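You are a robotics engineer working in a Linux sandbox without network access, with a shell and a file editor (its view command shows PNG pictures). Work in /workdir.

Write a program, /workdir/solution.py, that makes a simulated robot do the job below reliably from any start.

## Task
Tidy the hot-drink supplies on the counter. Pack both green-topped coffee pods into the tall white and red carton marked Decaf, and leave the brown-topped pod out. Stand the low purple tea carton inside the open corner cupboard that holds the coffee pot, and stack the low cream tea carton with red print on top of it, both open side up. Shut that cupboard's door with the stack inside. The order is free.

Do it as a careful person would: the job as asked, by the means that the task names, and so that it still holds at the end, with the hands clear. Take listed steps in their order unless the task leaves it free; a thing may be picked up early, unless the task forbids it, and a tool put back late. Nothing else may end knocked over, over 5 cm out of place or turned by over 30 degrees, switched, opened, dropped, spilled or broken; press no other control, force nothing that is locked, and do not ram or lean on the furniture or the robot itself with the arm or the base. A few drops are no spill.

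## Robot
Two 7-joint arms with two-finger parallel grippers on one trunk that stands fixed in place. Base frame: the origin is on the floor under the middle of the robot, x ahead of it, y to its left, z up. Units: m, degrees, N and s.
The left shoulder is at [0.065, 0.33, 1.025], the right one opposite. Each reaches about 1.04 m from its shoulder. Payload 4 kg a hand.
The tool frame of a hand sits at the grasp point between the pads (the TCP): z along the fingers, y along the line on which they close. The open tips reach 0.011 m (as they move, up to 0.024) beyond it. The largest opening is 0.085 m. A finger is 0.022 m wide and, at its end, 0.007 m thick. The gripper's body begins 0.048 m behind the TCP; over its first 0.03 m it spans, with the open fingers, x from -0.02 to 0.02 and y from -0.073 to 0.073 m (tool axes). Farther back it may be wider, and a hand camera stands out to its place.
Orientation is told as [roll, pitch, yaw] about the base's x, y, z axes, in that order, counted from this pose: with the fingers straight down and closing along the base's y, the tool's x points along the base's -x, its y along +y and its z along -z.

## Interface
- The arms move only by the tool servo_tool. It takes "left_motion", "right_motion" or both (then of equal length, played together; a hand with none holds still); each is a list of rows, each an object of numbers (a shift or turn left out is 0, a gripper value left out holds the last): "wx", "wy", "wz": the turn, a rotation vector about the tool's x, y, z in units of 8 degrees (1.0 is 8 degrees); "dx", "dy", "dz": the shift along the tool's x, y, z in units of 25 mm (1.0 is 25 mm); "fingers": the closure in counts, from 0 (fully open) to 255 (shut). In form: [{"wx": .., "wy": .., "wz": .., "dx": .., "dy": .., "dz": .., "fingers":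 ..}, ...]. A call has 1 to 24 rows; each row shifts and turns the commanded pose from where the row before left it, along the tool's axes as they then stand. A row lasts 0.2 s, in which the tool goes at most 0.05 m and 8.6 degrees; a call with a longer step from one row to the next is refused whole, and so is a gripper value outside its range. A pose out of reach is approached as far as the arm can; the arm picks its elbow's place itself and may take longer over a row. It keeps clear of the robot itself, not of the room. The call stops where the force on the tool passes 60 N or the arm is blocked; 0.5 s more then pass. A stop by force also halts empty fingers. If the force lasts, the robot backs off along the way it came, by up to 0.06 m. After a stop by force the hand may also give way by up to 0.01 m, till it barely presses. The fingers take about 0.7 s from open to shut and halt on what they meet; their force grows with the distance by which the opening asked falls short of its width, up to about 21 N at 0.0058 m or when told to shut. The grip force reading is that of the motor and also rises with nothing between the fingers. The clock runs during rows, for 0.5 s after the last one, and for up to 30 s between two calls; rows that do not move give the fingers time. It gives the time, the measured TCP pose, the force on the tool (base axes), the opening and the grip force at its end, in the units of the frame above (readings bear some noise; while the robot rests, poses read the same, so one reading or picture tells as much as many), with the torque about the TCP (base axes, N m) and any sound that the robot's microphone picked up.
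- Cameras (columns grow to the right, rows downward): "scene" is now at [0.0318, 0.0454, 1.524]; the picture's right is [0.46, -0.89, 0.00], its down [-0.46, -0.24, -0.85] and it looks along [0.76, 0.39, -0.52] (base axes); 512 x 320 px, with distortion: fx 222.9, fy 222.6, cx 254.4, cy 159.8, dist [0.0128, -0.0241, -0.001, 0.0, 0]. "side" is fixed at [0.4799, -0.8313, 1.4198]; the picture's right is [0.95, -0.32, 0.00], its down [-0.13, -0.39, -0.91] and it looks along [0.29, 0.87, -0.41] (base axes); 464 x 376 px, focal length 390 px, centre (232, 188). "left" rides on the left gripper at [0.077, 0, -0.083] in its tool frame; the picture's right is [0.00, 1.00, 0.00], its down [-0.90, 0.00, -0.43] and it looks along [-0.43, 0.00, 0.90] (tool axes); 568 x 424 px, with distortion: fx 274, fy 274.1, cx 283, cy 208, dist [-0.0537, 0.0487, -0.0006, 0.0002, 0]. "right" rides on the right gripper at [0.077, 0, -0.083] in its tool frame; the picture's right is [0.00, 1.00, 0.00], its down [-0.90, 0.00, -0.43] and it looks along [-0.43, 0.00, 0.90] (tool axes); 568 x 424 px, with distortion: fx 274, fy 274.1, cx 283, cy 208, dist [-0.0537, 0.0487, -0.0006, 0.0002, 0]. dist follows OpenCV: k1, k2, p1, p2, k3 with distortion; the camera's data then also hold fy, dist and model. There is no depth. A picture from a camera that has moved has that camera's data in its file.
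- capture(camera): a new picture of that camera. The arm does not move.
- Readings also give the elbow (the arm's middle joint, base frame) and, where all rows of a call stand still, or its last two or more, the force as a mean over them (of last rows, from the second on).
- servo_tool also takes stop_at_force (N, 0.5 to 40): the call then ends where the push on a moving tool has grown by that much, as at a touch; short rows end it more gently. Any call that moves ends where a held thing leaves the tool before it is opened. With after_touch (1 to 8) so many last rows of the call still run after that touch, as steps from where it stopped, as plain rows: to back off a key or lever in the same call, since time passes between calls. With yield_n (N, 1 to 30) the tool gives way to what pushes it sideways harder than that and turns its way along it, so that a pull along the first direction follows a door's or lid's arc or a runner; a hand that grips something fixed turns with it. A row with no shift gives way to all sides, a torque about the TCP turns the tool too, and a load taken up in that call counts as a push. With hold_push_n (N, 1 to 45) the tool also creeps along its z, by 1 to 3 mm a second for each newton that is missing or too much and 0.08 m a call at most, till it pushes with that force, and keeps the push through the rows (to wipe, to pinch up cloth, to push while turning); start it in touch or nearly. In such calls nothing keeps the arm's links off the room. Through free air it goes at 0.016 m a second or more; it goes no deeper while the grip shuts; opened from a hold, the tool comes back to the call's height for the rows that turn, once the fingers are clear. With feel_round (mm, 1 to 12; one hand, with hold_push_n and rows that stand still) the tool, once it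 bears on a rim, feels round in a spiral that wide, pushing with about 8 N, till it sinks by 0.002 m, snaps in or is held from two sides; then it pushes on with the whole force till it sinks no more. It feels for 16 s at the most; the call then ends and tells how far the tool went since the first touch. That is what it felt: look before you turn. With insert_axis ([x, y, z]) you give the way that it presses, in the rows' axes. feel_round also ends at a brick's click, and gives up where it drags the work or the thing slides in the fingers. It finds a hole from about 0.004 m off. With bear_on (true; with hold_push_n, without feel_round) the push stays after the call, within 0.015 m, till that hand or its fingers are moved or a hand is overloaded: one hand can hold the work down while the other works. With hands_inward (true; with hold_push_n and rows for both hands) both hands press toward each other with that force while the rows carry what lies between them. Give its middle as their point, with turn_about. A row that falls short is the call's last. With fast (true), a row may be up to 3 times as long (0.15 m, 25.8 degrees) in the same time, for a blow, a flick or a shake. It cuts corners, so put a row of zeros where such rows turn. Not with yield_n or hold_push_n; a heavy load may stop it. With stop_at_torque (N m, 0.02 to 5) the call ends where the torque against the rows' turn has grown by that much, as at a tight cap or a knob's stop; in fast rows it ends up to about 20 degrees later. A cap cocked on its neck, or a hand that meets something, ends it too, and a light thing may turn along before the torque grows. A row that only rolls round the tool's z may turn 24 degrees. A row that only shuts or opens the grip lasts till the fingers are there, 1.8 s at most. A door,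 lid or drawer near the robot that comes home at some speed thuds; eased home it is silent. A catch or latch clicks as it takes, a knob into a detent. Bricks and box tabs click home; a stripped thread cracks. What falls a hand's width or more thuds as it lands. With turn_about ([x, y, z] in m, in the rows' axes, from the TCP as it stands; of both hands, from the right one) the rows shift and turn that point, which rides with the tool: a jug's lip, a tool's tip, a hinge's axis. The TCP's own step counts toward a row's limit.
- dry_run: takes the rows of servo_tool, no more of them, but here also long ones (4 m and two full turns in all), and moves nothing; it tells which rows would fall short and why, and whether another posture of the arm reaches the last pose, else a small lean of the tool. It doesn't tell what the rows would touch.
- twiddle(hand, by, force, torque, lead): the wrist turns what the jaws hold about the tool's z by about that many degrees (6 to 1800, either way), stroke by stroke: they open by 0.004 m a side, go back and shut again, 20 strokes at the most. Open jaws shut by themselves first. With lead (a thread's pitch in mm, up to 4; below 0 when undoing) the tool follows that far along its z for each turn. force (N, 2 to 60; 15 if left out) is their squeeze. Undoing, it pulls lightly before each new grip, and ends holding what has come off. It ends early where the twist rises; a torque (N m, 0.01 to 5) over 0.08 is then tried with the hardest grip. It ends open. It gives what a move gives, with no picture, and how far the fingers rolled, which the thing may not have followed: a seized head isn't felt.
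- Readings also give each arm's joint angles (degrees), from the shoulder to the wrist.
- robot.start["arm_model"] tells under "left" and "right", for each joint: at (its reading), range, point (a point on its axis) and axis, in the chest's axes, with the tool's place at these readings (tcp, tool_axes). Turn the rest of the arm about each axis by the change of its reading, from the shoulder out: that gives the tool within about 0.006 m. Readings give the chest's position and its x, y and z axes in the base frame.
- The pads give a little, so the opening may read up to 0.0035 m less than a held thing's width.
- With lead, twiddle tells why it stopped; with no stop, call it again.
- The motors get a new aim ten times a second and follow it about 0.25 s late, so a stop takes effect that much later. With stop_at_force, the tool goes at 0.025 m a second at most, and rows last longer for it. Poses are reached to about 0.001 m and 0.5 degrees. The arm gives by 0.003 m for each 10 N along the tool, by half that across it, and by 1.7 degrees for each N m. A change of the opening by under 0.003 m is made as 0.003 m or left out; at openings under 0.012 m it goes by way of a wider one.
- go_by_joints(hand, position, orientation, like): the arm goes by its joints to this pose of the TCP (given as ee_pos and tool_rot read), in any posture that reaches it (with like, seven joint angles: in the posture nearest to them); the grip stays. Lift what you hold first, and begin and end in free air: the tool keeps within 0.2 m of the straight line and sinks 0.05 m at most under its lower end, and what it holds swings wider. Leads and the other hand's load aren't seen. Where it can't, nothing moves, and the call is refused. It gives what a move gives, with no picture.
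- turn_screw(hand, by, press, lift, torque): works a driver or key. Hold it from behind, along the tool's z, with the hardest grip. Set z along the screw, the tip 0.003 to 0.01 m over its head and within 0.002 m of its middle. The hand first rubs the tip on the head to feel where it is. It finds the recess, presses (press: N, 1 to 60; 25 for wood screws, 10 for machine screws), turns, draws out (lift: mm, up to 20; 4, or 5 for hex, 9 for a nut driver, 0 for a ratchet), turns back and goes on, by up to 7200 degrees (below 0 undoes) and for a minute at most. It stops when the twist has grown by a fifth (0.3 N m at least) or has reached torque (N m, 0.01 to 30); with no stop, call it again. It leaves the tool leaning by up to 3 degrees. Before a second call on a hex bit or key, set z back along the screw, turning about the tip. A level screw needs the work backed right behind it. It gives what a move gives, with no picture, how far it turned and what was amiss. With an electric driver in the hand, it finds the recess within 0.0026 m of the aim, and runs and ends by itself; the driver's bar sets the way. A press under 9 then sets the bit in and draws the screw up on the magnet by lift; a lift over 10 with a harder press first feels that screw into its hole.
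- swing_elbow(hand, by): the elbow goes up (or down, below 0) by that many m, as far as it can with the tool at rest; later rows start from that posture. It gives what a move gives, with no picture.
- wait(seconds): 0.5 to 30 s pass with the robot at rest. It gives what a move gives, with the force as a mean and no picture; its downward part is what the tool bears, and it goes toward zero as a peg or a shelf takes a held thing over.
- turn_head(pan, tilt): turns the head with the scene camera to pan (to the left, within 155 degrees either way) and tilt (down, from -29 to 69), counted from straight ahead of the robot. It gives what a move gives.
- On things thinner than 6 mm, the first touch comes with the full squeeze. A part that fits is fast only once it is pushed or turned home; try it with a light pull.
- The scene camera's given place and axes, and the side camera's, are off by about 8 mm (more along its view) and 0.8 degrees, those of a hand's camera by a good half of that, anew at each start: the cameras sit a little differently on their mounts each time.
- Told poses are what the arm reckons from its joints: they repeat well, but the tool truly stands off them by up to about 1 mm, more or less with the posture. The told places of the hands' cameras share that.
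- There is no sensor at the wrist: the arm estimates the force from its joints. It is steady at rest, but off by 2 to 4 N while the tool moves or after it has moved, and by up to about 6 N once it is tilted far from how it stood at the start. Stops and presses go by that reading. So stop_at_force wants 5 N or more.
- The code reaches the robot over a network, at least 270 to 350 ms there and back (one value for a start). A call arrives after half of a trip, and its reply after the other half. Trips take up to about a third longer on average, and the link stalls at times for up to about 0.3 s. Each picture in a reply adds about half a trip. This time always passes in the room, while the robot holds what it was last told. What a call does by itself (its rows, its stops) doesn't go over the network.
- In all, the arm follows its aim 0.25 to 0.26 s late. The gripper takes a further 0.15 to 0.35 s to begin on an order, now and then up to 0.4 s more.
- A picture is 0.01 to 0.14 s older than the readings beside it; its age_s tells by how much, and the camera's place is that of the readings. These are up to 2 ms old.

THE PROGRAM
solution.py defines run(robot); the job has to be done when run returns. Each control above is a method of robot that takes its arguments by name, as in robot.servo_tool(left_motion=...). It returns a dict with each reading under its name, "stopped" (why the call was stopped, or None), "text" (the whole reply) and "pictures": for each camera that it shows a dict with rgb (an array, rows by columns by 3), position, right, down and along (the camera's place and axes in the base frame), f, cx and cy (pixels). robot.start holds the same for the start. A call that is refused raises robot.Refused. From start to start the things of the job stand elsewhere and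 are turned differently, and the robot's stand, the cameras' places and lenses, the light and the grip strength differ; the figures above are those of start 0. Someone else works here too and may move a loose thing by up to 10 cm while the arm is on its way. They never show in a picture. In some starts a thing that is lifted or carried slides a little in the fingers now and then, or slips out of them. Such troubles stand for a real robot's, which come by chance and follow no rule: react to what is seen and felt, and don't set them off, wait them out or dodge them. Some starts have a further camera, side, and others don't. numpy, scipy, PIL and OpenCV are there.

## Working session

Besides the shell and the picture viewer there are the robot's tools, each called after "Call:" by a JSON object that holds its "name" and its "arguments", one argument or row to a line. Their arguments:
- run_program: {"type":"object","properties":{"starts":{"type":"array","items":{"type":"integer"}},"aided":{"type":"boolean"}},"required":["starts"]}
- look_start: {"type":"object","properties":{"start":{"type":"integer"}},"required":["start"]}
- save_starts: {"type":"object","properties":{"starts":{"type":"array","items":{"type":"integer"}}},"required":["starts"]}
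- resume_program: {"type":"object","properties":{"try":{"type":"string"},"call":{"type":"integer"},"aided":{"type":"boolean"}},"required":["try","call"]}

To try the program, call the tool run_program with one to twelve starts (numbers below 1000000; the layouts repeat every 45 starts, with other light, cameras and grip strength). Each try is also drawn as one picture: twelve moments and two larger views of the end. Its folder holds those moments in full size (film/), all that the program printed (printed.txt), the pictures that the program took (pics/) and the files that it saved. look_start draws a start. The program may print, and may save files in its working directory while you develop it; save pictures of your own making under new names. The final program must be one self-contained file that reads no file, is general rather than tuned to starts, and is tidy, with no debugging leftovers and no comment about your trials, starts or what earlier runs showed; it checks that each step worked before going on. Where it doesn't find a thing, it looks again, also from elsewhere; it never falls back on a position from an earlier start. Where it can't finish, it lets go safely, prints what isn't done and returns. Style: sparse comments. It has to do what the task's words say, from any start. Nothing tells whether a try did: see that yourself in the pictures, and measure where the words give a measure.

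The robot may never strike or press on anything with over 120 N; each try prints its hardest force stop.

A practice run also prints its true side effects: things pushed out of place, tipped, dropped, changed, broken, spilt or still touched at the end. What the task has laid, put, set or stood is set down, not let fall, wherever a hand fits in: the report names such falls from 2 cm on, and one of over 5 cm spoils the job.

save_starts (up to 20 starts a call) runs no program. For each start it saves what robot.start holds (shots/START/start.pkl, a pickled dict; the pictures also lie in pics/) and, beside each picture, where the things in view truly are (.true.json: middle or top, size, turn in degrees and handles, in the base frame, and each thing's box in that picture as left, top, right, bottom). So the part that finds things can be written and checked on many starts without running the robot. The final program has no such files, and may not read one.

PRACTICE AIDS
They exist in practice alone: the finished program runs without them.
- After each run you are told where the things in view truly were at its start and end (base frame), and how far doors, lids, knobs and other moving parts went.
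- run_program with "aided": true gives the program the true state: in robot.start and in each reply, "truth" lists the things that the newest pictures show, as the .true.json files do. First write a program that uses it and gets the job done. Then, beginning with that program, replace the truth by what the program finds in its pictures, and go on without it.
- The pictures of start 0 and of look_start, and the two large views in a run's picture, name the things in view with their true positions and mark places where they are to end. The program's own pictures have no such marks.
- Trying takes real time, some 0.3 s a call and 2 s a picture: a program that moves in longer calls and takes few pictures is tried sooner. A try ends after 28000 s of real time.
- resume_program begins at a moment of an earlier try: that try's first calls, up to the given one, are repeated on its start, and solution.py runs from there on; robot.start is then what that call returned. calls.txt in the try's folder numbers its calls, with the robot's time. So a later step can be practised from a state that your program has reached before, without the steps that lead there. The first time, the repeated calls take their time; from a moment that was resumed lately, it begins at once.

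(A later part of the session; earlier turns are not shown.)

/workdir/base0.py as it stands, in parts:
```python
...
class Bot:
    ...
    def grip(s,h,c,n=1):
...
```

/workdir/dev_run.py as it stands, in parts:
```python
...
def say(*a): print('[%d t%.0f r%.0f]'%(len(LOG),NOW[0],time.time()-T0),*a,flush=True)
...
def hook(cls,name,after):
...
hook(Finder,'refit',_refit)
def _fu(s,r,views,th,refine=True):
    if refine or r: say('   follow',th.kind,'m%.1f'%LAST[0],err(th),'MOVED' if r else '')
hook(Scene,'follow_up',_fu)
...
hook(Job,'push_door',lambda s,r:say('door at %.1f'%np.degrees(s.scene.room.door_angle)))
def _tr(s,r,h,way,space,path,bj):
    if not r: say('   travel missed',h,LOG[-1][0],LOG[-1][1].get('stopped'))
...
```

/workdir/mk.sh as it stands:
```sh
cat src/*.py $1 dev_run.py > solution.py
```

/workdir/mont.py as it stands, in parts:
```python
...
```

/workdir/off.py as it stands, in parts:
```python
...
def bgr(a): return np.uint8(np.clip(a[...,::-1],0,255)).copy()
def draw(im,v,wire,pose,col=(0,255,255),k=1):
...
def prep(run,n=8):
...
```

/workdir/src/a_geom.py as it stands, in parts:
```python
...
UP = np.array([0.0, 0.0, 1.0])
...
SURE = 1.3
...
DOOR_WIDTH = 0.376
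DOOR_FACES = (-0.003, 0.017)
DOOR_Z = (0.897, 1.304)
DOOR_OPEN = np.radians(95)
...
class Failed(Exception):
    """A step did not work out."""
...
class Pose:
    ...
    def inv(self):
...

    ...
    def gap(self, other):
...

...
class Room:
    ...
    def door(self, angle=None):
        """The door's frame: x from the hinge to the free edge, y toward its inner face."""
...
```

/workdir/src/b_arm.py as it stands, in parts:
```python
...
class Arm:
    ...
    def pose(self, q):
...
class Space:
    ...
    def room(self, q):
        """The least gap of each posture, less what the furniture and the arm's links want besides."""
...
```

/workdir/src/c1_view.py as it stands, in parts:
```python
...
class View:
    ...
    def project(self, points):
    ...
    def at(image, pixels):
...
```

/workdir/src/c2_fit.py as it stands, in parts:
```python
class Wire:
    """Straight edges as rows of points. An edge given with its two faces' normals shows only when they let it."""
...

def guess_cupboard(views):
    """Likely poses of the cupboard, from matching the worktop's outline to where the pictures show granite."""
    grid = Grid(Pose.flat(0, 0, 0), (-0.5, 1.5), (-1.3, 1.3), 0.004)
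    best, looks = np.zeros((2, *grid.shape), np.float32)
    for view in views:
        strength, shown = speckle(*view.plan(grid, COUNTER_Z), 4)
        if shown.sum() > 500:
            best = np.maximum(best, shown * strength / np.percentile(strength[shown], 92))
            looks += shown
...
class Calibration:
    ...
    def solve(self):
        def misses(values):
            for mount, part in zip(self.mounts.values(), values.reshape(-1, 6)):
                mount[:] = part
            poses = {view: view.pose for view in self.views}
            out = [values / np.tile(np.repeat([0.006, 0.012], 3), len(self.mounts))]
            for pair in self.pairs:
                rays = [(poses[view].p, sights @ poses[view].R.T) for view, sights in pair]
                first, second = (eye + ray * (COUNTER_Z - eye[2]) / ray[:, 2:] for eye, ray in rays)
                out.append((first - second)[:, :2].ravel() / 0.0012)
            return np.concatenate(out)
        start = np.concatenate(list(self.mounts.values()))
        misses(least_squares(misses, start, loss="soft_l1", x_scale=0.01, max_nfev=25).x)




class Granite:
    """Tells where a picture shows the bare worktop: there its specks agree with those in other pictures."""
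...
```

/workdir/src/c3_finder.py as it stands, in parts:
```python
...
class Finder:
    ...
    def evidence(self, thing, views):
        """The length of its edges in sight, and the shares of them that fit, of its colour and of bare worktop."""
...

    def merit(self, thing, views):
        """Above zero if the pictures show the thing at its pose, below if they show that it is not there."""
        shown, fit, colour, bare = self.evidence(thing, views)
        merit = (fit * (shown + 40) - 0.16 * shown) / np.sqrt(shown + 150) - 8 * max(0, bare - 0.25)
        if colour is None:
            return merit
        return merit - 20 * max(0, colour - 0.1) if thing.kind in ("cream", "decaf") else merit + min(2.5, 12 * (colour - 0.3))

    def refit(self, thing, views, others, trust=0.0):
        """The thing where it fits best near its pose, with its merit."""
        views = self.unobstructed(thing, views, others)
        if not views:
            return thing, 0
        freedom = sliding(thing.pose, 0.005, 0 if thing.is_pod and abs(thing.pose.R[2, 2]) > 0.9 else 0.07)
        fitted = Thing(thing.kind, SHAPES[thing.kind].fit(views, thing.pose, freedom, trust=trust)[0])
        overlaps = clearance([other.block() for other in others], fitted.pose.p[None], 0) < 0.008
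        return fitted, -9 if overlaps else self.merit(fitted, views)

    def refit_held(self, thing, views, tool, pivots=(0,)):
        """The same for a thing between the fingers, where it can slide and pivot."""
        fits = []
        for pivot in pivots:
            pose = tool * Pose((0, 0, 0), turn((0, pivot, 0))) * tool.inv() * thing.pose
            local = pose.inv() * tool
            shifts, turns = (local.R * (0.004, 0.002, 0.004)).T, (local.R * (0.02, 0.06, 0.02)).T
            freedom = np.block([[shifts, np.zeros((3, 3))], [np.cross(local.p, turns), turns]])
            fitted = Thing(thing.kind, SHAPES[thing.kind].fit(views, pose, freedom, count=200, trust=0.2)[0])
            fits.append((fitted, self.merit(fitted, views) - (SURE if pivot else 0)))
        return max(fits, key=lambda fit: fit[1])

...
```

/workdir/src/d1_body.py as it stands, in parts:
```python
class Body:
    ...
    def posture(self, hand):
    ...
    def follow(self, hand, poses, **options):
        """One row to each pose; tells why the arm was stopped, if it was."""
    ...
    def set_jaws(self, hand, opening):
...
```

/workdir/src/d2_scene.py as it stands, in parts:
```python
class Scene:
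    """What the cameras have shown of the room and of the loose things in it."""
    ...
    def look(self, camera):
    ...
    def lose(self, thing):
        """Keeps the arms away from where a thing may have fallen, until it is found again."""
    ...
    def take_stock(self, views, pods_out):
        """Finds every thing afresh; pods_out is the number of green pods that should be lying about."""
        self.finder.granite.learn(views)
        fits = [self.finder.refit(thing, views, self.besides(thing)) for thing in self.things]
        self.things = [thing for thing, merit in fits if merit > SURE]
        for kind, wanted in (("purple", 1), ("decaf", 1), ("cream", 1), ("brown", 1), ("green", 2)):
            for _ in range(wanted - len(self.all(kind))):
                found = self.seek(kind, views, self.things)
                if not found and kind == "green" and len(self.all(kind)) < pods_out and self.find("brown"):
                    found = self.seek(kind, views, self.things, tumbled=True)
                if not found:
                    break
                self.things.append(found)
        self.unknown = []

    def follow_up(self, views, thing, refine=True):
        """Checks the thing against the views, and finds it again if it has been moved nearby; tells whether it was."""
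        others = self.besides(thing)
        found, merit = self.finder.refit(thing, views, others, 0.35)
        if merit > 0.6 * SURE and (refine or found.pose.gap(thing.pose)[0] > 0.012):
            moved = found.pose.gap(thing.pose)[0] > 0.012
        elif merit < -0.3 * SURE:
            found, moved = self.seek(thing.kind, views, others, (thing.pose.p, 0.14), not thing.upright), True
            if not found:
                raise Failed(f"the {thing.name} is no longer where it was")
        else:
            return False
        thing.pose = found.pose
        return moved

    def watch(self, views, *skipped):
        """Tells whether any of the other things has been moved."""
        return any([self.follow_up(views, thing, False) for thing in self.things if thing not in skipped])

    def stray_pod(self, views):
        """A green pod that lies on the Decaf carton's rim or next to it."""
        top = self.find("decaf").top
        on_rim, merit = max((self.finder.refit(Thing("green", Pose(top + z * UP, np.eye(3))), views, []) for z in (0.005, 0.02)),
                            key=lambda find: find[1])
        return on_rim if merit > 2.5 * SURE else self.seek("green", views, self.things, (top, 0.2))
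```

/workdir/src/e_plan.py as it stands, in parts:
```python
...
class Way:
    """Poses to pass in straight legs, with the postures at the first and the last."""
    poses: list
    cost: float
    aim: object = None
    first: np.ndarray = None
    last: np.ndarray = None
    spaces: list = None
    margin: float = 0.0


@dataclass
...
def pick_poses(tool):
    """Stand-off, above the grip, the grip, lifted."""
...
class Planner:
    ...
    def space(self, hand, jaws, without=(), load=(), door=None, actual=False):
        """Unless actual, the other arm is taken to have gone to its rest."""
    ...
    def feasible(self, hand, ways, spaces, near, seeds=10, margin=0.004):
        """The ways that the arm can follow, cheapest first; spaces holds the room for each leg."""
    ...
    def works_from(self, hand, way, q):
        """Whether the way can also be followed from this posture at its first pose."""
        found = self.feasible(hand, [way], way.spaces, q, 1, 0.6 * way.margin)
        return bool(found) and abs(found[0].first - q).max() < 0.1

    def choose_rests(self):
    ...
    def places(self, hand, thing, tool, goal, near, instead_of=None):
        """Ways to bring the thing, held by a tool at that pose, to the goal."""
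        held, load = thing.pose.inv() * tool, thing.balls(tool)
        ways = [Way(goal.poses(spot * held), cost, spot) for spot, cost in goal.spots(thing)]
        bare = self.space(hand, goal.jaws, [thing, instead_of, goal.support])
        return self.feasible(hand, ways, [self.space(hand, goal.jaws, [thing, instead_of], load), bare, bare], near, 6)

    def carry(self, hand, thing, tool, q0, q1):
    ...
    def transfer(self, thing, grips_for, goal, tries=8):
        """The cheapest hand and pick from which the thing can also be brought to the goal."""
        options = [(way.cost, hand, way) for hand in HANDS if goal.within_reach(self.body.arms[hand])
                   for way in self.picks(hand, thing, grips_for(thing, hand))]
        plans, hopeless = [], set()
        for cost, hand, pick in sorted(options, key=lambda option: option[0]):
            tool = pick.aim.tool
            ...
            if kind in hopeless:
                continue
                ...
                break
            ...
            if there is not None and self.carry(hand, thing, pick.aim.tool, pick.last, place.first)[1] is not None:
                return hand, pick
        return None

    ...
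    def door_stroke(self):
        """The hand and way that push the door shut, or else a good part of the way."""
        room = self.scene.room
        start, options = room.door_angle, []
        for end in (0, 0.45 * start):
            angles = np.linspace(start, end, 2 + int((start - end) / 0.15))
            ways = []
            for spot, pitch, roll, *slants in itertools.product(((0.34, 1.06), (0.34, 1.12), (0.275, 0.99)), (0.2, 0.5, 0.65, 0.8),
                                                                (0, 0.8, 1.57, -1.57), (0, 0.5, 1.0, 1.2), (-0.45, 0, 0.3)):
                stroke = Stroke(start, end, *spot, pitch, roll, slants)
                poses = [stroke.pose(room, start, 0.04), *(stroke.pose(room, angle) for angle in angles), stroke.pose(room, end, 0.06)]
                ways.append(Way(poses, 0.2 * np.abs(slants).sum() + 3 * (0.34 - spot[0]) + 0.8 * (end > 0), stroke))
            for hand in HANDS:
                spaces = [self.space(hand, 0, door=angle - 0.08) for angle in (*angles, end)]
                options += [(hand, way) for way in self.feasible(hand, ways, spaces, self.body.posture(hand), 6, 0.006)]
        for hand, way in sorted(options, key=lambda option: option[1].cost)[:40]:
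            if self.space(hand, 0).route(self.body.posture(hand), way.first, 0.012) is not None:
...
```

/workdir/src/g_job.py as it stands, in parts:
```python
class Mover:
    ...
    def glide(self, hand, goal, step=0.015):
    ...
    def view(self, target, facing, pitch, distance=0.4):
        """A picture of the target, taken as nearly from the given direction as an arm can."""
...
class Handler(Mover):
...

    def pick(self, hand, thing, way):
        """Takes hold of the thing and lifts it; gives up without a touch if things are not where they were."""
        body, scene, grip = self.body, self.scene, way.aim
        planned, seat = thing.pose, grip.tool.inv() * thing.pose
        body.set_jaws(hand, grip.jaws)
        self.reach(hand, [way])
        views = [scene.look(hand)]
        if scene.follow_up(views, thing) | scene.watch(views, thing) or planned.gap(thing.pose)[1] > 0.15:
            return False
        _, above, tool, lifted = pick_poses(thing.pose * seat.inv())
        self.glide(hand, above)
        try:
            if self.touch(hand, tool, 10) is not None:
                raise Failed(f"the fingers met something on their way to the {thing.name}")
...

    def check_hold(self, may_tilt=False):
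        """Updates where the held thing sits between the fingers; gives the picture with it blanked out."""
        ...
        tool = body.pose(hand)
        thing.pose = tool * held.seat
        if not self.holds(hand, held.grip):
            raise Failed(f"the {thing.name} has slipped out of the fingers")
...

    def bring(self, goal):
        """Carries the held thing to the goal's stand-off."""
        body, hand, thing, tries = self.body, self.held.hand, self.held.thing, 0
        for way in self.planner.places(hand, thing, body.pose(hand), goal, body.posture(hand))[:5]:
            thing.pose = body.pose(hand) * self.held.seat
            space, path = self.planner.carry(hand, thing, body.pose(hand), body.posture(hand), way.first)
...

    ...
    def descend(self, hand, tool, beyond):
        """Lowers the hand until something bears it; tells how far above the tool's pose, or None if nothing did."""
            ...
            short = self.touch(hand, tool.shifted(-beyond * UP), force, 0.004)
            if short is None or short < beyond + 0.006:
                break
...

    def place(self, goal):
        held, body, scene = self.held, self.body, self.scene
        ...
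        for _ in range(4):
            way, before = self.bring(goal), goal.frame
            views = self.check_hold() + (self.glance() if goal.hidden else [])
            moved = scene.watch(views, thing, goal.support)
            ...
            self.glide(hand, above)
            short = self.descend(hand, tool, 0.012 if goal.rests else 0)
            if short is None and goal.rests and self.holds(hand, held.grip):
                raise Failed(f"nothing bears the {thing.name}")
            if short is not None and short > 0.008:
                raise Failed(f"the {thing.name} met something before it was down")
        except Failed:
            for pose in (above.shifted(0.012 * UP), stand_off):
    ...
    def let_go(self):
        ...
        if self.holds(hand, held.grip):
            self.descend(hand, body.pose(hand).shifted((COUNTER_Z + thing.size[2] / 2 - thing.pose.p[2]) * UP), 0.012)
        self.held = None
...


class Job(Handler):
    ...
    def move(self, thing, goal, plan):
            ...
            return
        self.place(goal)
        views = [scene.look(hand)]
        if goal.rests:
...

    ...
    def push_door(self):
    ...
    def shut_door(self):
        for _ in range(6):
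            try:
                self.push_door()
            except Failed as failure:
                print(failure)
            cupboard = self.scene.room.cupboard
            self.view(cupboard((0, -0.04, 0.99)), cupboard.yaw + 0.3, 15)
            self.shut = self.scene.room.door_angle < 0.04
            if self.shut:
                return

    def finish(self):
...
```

View /workdir/v/m.png

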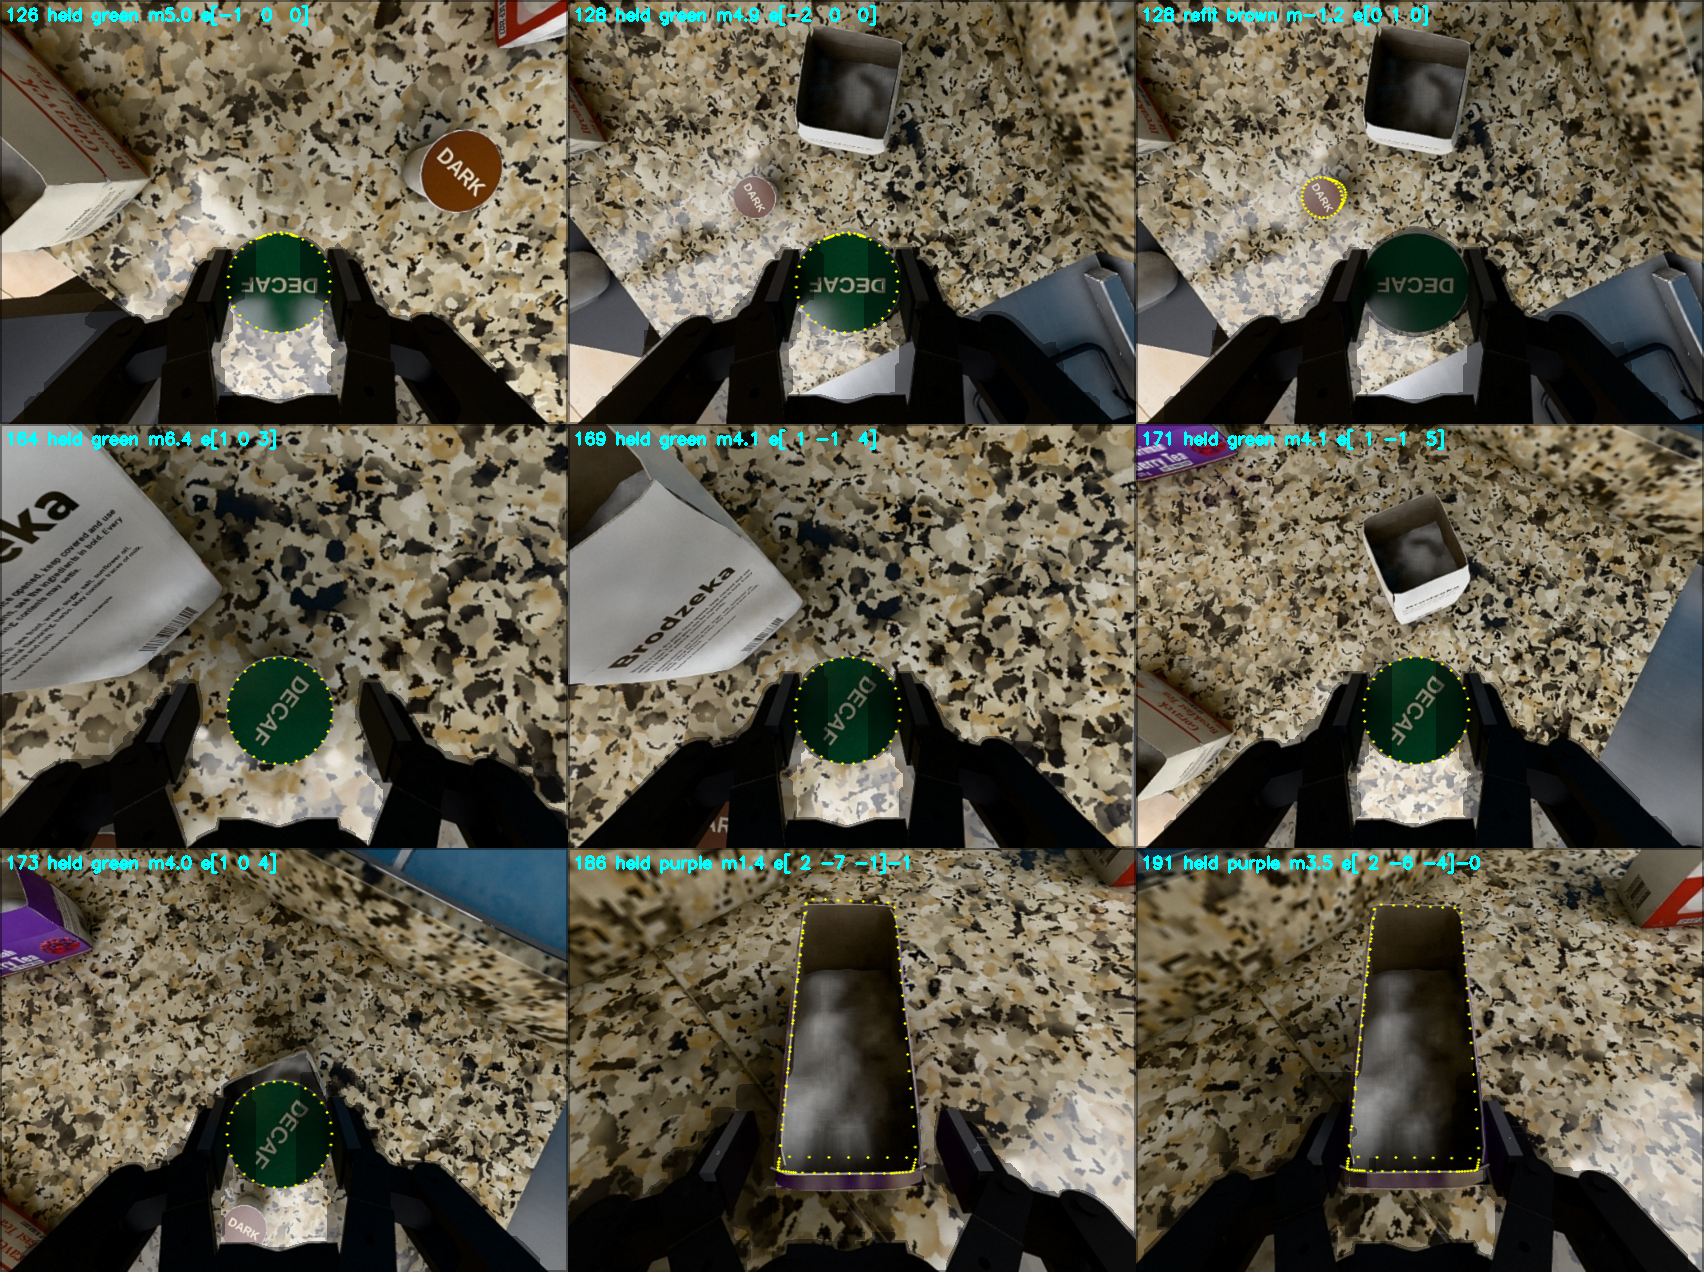

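```bash
cd /workdir; cat > ed.py <<'EOF'
def rep(f,a,b,n=1):
    p='src/'+f+'.py' if not f.endswith('.py') else f
    s=open(p).read()
    assert s.count(a)==n,(f,s.count(a),a)
    open(p,'w').write(s.replace(a,b))
EOF
python - <<'EOF'
from ed import rep
# glare
rep('c3_finder','''    def merit(self, thing, views):
        """Above zero if the pictures show the thing at its pose, below if they show that it is not there."""
        shown, fit, colour, bare = self.evidence(thing, views)
        merit = (fit * (shown + 40) - 0.16 * shown) / np.sqrt(shown + 150) - 8 * max(0, bare - 0.25)
        if colour is None:
            return merit
        return merit - 20 * max(0, colour - 0.1) if thing.kind in ("cream", "decaf") else merit + min(2.5, 12 * (colour - 0.3))
''','''    def merit(self, thing, views, expected):
        """Above zero if the pictures show the thing at its pose, below if they show that it is not there."""
        shown, fit, colour, bare = self.evidence(thing, views)
        outline = (fit * (shown + 40) - 0.16 * shown) / np.sqrt(shown + 150) - 8 * max(0, bare - 0.25)
        if colour is None:
            return outline
        tint = -20 * max(0, colour - 0.1) if thing.kind in ("cream", "decaf") else min(2.5, 12 * (colour - 0.3))
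        # Glare can bleach a thing, so a clear outline is enough where one was expected.
        return outline + (max(0, tint) if expected and outline > SURE else tint)
''')
rep('c3_finder','self.merit(fitted, views)\n\n','self.merit(fitted, views, trust > 0)\n\n')
rep('c3_finder','self.merit(fitted, views) - (SURE','self.merit(fitted, views, True) - (SURE')
# scene
rep('d2_scene','''    def follow_up(self, views, thing, refine=True):
        """Checks the thing against the views, and finds it again if it has been moved nearby; tells whether it was."""''','''    def follow_up(self, views, thing, refine=True, needed=True):
        """Checks the thing against the views, and finds it again if it has been moved nearby; tells whether it was."""''')
rep('d2_scene','''            if not found:
                raise Failed(f"the {thing.name} is no longer where it was")
        else:
            return False
        thing.pose = found.pose
        return moved
''','''            if needed and not found:
                self.lose(thing)
                raise Failed(f"the {thing.name} is no longer where it was")
        else:
            return False
        thing.pose = (found or thing).pose
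        return moved and found is not None
''')
rep('d2_scene','self.follow_up(views, thing, False) for thing','self.follow_up(views, thing, False, False) for thing')
rep('d2_scene','''    def stray_pod(''','''    def door_angle(self, views):
        """The angle at which the door's outer face fits the views best, or None if it fits nowhere."""
        corners = [(x, DOOR_FACES[0], z) for x, z in zip((0, DOOR_WIDTH, DOOR_WIDTH, 0), np.repeat(DOOR_Z, 2))]
        angles = np.radians(np.arange(0, 100, 0.5))
        doors = [self.room.door(angle) for angle in angles]
        scores = Wire(zip(corners, corners[1:]), 0.01).scores(views, *map(np.array, zip(*((door.p, door.R) for door in doors))), 1.5)
        return angles[scores.argmax()] if scores.max() > 0.2 else None

    def stray_pod(''')
# planner
rep('e_plan','''    margin: float = 0.0
''','''    margin: float = 0.0
    sequel: np.ndarray = None
''')
rep('e_plan','''    """Poses to pass in straight legs, with the postures at the first and the last."""''','''    """Poses to pass in straight legs, with the postures at the first and the last, and the one planned to follow."""''')
rep('e_plan','''        return bool(found) and abs(found[0].first - q).max() < 0.1
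''','''        return bool(found) and abs(found[0].first - q).max() < 0.1 and (way.sequel is None or abs(way.first - q).max() < 0.9)
''')
rep('e_plan','''        return self.feasible(hand, ways, [self.space(hand, goal.jaws, [thing, instead_of], load), bare, bare], near, 6)
''','''        ways = self.feasible(hand, ways, [self.space(hand, goal.jaws, [thing, instead_of], load), bare, bare], near, 6)
        for way in ways:
            way.cost += 0.6 * (abs(way.first - near).max() > 2.2)
        return sorted(ways, key=lambda way: way.cost)
''')
rep('e_plan','''                return hand, pick
''','''                pick.sequel = place.first
                return hand, pick
''')
# job
rep('g_job','''    def pick(self, hand, thing, way):''','''    def disturbed(self, hand, thing, refine):
        planned, views = thing.pose, [self.scene.look(hand)]
        return self.scene.follow_up(views, thing, refine) | self.scene.watch(views, thing) or planned.gap(thing.pose)[1] > 0.15

    def pick(self, hand, thing, way):''')
rep('g_job','''        planned, seat = thing.pose, grip.tool.inv() * thing.pose
''','''        seat = grip.tool.inv() * thing.pose
''')
rep('g_job','''        views = [scene.look(hand)]
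        if scene.follow_up(views, thing) | scene.watch(views, thing) or planned.gap(thing.pose)[1] > 0.15:
            return False
        _, above, tool, lifted = pick_poses(thing.pose * seat.inv())
        self.glide(hand, above)
        try:
''','''        if self.disturbed(hand, thing, True):
            return False
        stand_off, above, tool, lifted = pick_poses(thing.pose * seat.inv())
        self.glide(hand, above)
        try:
            if self.disturbed(hand, thing, False):
                self.glide(hand, stand_off)
                return False
''')
rep('g_job','''    def bring(self, goal):
        """Carries the held thing to the goal's stand-off."""
        body, hand, thing, tries = self.body, self.held.hand, self.held.thing, 0
        for way in self.planner.places(hand, thing, body.pose(hand), goal, body.posture(hand))[:5]:
''','''    def bring(self, goal, planned=None):
        """Carries the held thing to the goal's stand-off."""
        body, hand, thing, tries = self.body, self.held.hand, self.held.thing, 0
        for way in (way for near in (planned, body.posture(hand)) if near is not None
                    for way in self.planner.places(hand, thing, body.pose(hand), goal, near)[:3]):
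''')
rep('g_job','''    def place(self, goal):''','''    def place(self, goal, planned):''')
rep('g_job','''            way, before = self.bring(goal), goal.frame
''','''            way, before, planned = self.bring(goal, planned), goal.frame, None
''')
rep('g_job','''            short = self.descend(hand, tool, 0.012 if goal.rests else 0)
''','''            short = self.descend(hand, tool, 0.03 if goal.rests else 0)
''')
rep('g_job','''            if short is not None and short > 0.008:
                raise Failed(f"the {thing.name} met something before it was down")
''','''            if short is not None and short > (0.02 if goal.rests else 0.008):
                raise Failed(f"the {thing.name} met something before it was down")
            if not goal.rests and scene.follow_up(self.check_hold(), goal.support, False):
                raise Failed(f"the {goal.support.name} has been moved")
''')
rep('g_job','''            if short is None or short < beyond + 0.006:''','''            if short is None or short < beyond + 0.004:''')
rep('g_job','''thing.pose.p[2]) * UP), 0.012)''','''thing.pose.p[2]) * UP), 0.03)''')
rep('g_job','''        self.place(goal)
''','''        self.place(goal, way.sequel)
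''')
rep('g_job','''        thing.pose = tool * held.seat
        body.set_jaws(hand, held.grip.jaws if goal.rests else goal.jaws)''','''        thing.pose = spot
        body.set_jaws(hand, held.grip.jaws if goal.rests else goal.jaws)''')
rep('dev_run.py','def _fu(s,r,views,th,refine=True):\n    if refine or r:','def _fu(s,r,views,th,refine=True,needed=True):\n    if needed or r:')
EOF
cat > t24.py <<'EOF'
from off import *
class B: pass
for run in sys.argv[1:]:
    st,R,V0,V=prep(run)
    s=Scene(None);s.room=R
    for v in V[-3:]+V[7:9]:
        corners = [(x, DOOR_FACES[0], z) for x, z in zip((0, DOOR_WIDTH, DOOR_WIDTH, 0), np.repeat(DOOR_Z, 2))]
        angles = np.radians(np.arange(0, 100, 0.5));doors=[R.door(a) for a in angles]
        W=Wire(zip(corners, corners[1:]), 0.01)
        sc=W.scores([v], *map(np.array, zip(*((door.p, door.R) for door in doors))), 1.5)
        print(v.i,np.degrees(angles[sc.argmax()]),sc.max(),sc[:12].round(2))
    v=V[-1];im=bgr(v.rgb);draw(im,v,W,R.door(0));cv2.imwrite('v/m.png',im)
EOF
python t24.py runs/018_start24
```

```text
282 87.5 0.17404251533857248 [ 0.05  0.05  0.04  0.04  0.04  0.04  0.02  0.   -0.   -0.01 -0.02 -0.02]
287 0.0 0.17133515467588162 [ 0.17  0.08  0.03  0.02  0.01  0.01  0.01 -0.   -0.01 -0.01 -0.01 -0.01]
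299 0.0 0.44240262379809553 [0.44 0.37 0.31 0.26 0.24 0.21 0.2  0.19 0.19 0.2  0.21 0.22]
19 8.5 0.21623861241332934 [ 0.03  0.02  0.01  0.01  0.01  0.01 -0.   -0.01 -0.01 -0.01 -0.01 -0.01]
22 0.0 0.22819638187492924 [ 0.23  0.15  0.07  0.03  0.02  0.01  0.01  0.   -0.01 -0.01 -0.01 -0.01]
```

View /workdir/v/m.png

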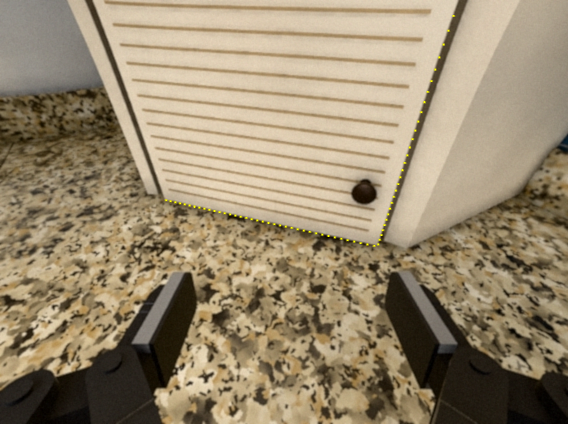

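```bash
cd /workdir; cat > t24.py <<'EOF'
from off import *
from scipy.signal import find_peaks
run='runs/018_start24'
st,R,V0,V=prep(run)
v=V[-1]
zs=np.arange(0.89,1.31,0.0005);xs=np.linspace(0.08,0.28,30)
P=R.door(0)(np.array([[(x,-0.003,z) for x in xs] for z in zs]))
g=v.at(v.rgb,v.project(P)).mean((1,2))
k=find_peaks(-g,prominence=8)[0];print(zs[k],np.diff(zs[k]))
corners = [(x, DOOR_FACES[0], z) for x, z in zip((0, DOOR_WIDTH, DOOR_WIDTH, 0), np.repeat(DOOR_Z, 2))]
p=np.polyfit(np.arange(len(k[:13])),zs[k[:13]],1);print(p)
gr=[[(x,DOOR_FACES[0],z) for x in (0.03,0.345)] for z in zs[k[:13]]]
W=Wire([*zip(corners, corners[1:]),*gr], 0.015)
angles = np.radians(np.arange(0, 100, 0.5));doors=[R.door(a) for a in angles]
for v in V[-3:]+V[7:9]:
    sc=W.scores([v], *map(np.array, zip(*((door.p, door.R) for door in doors))), 1.5)
    print(v.i,np.degrees(angles[sc.argmax()]),sc.max(),sc[:40:2].round(2))
EOF
python t24.py
```

```text
[0.894 0.924 0.944 0.964 0.984 1.004 1.024 1.044 1.064 1.083 1.103 1.123 1.143 1.163 1.182] [0.03  0.02  0.02  0.02  0.02  0.019 0.02  0.02  0.019 0.02  0.02  0.019 0.02  0.019]
[0.02  0.902]
282 33.0 0.06016470663027621 [ 0.01  0.01  0.01  0.    0.01  0.01  0.01 -0.01 -0.01 -0.01  0.    0.01  0.02  0.02  0.01  0.   -0.01 -0.01  0.    0.  ]
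287 9.0 0.0326924174280335 [ 0.01 -0.01 -0.    0.   -0.01 -0.02 -0.01  0.    0.02  0.03  0.02  0.01 -0.01 -0.01 -0.01 -0.01  0.    0.    0.02  0.01]
299 0.0 0.5164778705568899 [0.52 0.46 0.36 0.28 0.25 0.25 0.25 0.24 0.24 0.24 0.23 0.22 0.23 0.23 0.21 0.2  0.19 0.19 0.19 0.19]
19 78.0 0.0547316185307497 [ 0.    0.01  0.02  0.01  0.01  0.01  0.01  0.01  0.03  0.04  0.01  0.    0.01  0.01  0.    0.    0.01 -0.01 -0.    0.  ]
22 10.0 0.028157361080733957 [ 0.02 -0.01 -0.    0.01 -0.   -0.01 -0.01 -0.    0.01  0.01  0.03  0.01 -0.   -0.01 -0.01 -0.01 -0.01 -0.01 -0.01 -0.  ]
```

```bash
cd /workdir; python - <<'EOF'
from ed import rep
rep('d2_scene','''        corners = [(x, DOOR_FACES[0], z) for x, z in zip((0, DOOR_WIDTH, DOOR_WIDTH, 0), np.repeat(DOOR_Z, 2))]
        angles = np.radians(np.arange(0, 100, 0.5))
        doors = [self.room.door(angle) for angle in angles]
        scores = Wire(zip(corners, corners[1:]), 0.01).scores(views, *map(np.array, zip(*((door.p, door.R) for door in doors))), 1.5)
''','''        angles = np.radians(np.arange(0, 100, 0.5))
        doors = [self.room.door(angle) for angle in angles]
        scores = door_wire().scores(views, np.array([door.p for door in doors]), np.array([door.R for door in doors]), 1.5)
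''')
rep('c2_fit','''def guess_cupboard(''','''def door_wire():
    """The lower and free edges of the door's outer face, and its grooves."""
    corners = [(x, DOOR_FACES[0], z) for x, z in ((0, DOOR_Z[0]), (DOOR_WIDTH, DOOR_Z[0]), (DOOR_WIDTH, DOOR_Z[1]))]
    grooves = [[(x, DOOR_FACES[0], z) for x in (0.03, 0.345)] for z in 0.924 + 0.0199 * np.arange(14)]
    return Wire([corners[:2], corners[1:], *grooves], 0.015)


def guess_cupboard(''')
rep('c2_fit','''max_nfev=25).x)




class''','''max_nfev=25).x)


class''')
rep('g_job','''        for _ in range(6):
            try:
                self.push_door()
            except Failed as failure:
                print(failure)
            cupboard = self.scene.room.cupboard
            self.view(cupboard((0, -0.04, 0.99)), cupboard.yaw + 0.3, 15)
            self.shut = self.scene.room.door_angle < 0.04
            if self.shut:
                return
''','''        room = self.scene.room
        for _ in range(5):
            try:
                self.push_door()
            except Failed as failure:
                print(failure)
            pushed = room.door_angle
            views = self.view(room.cupboard((0, -0.04, 0.99)), room.cupboard.yaw + 0.2, 15)
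            seen = self.scene.door_angle(views) if views else pushed
            room.door_angle = seen if seen is not None else pushed if pushed > 0.6 else DOOR_OPEN
            self.shut = max(pushed, room.door_angle) < 0.05
            if self.shut:
                return
''')
rep('dev_run.py',"def _tr(","hook(Scene,'door_angle',lambda s,r,v:say('door seen',r))\ndef _tr(")
EOF
sh mk.sh; python -c "import solution"; (sleep 100; top -b -n 1 | head -15 > /tmp/top.txt) > /dev/null 2>&1 &
```

```text
(no output)
```

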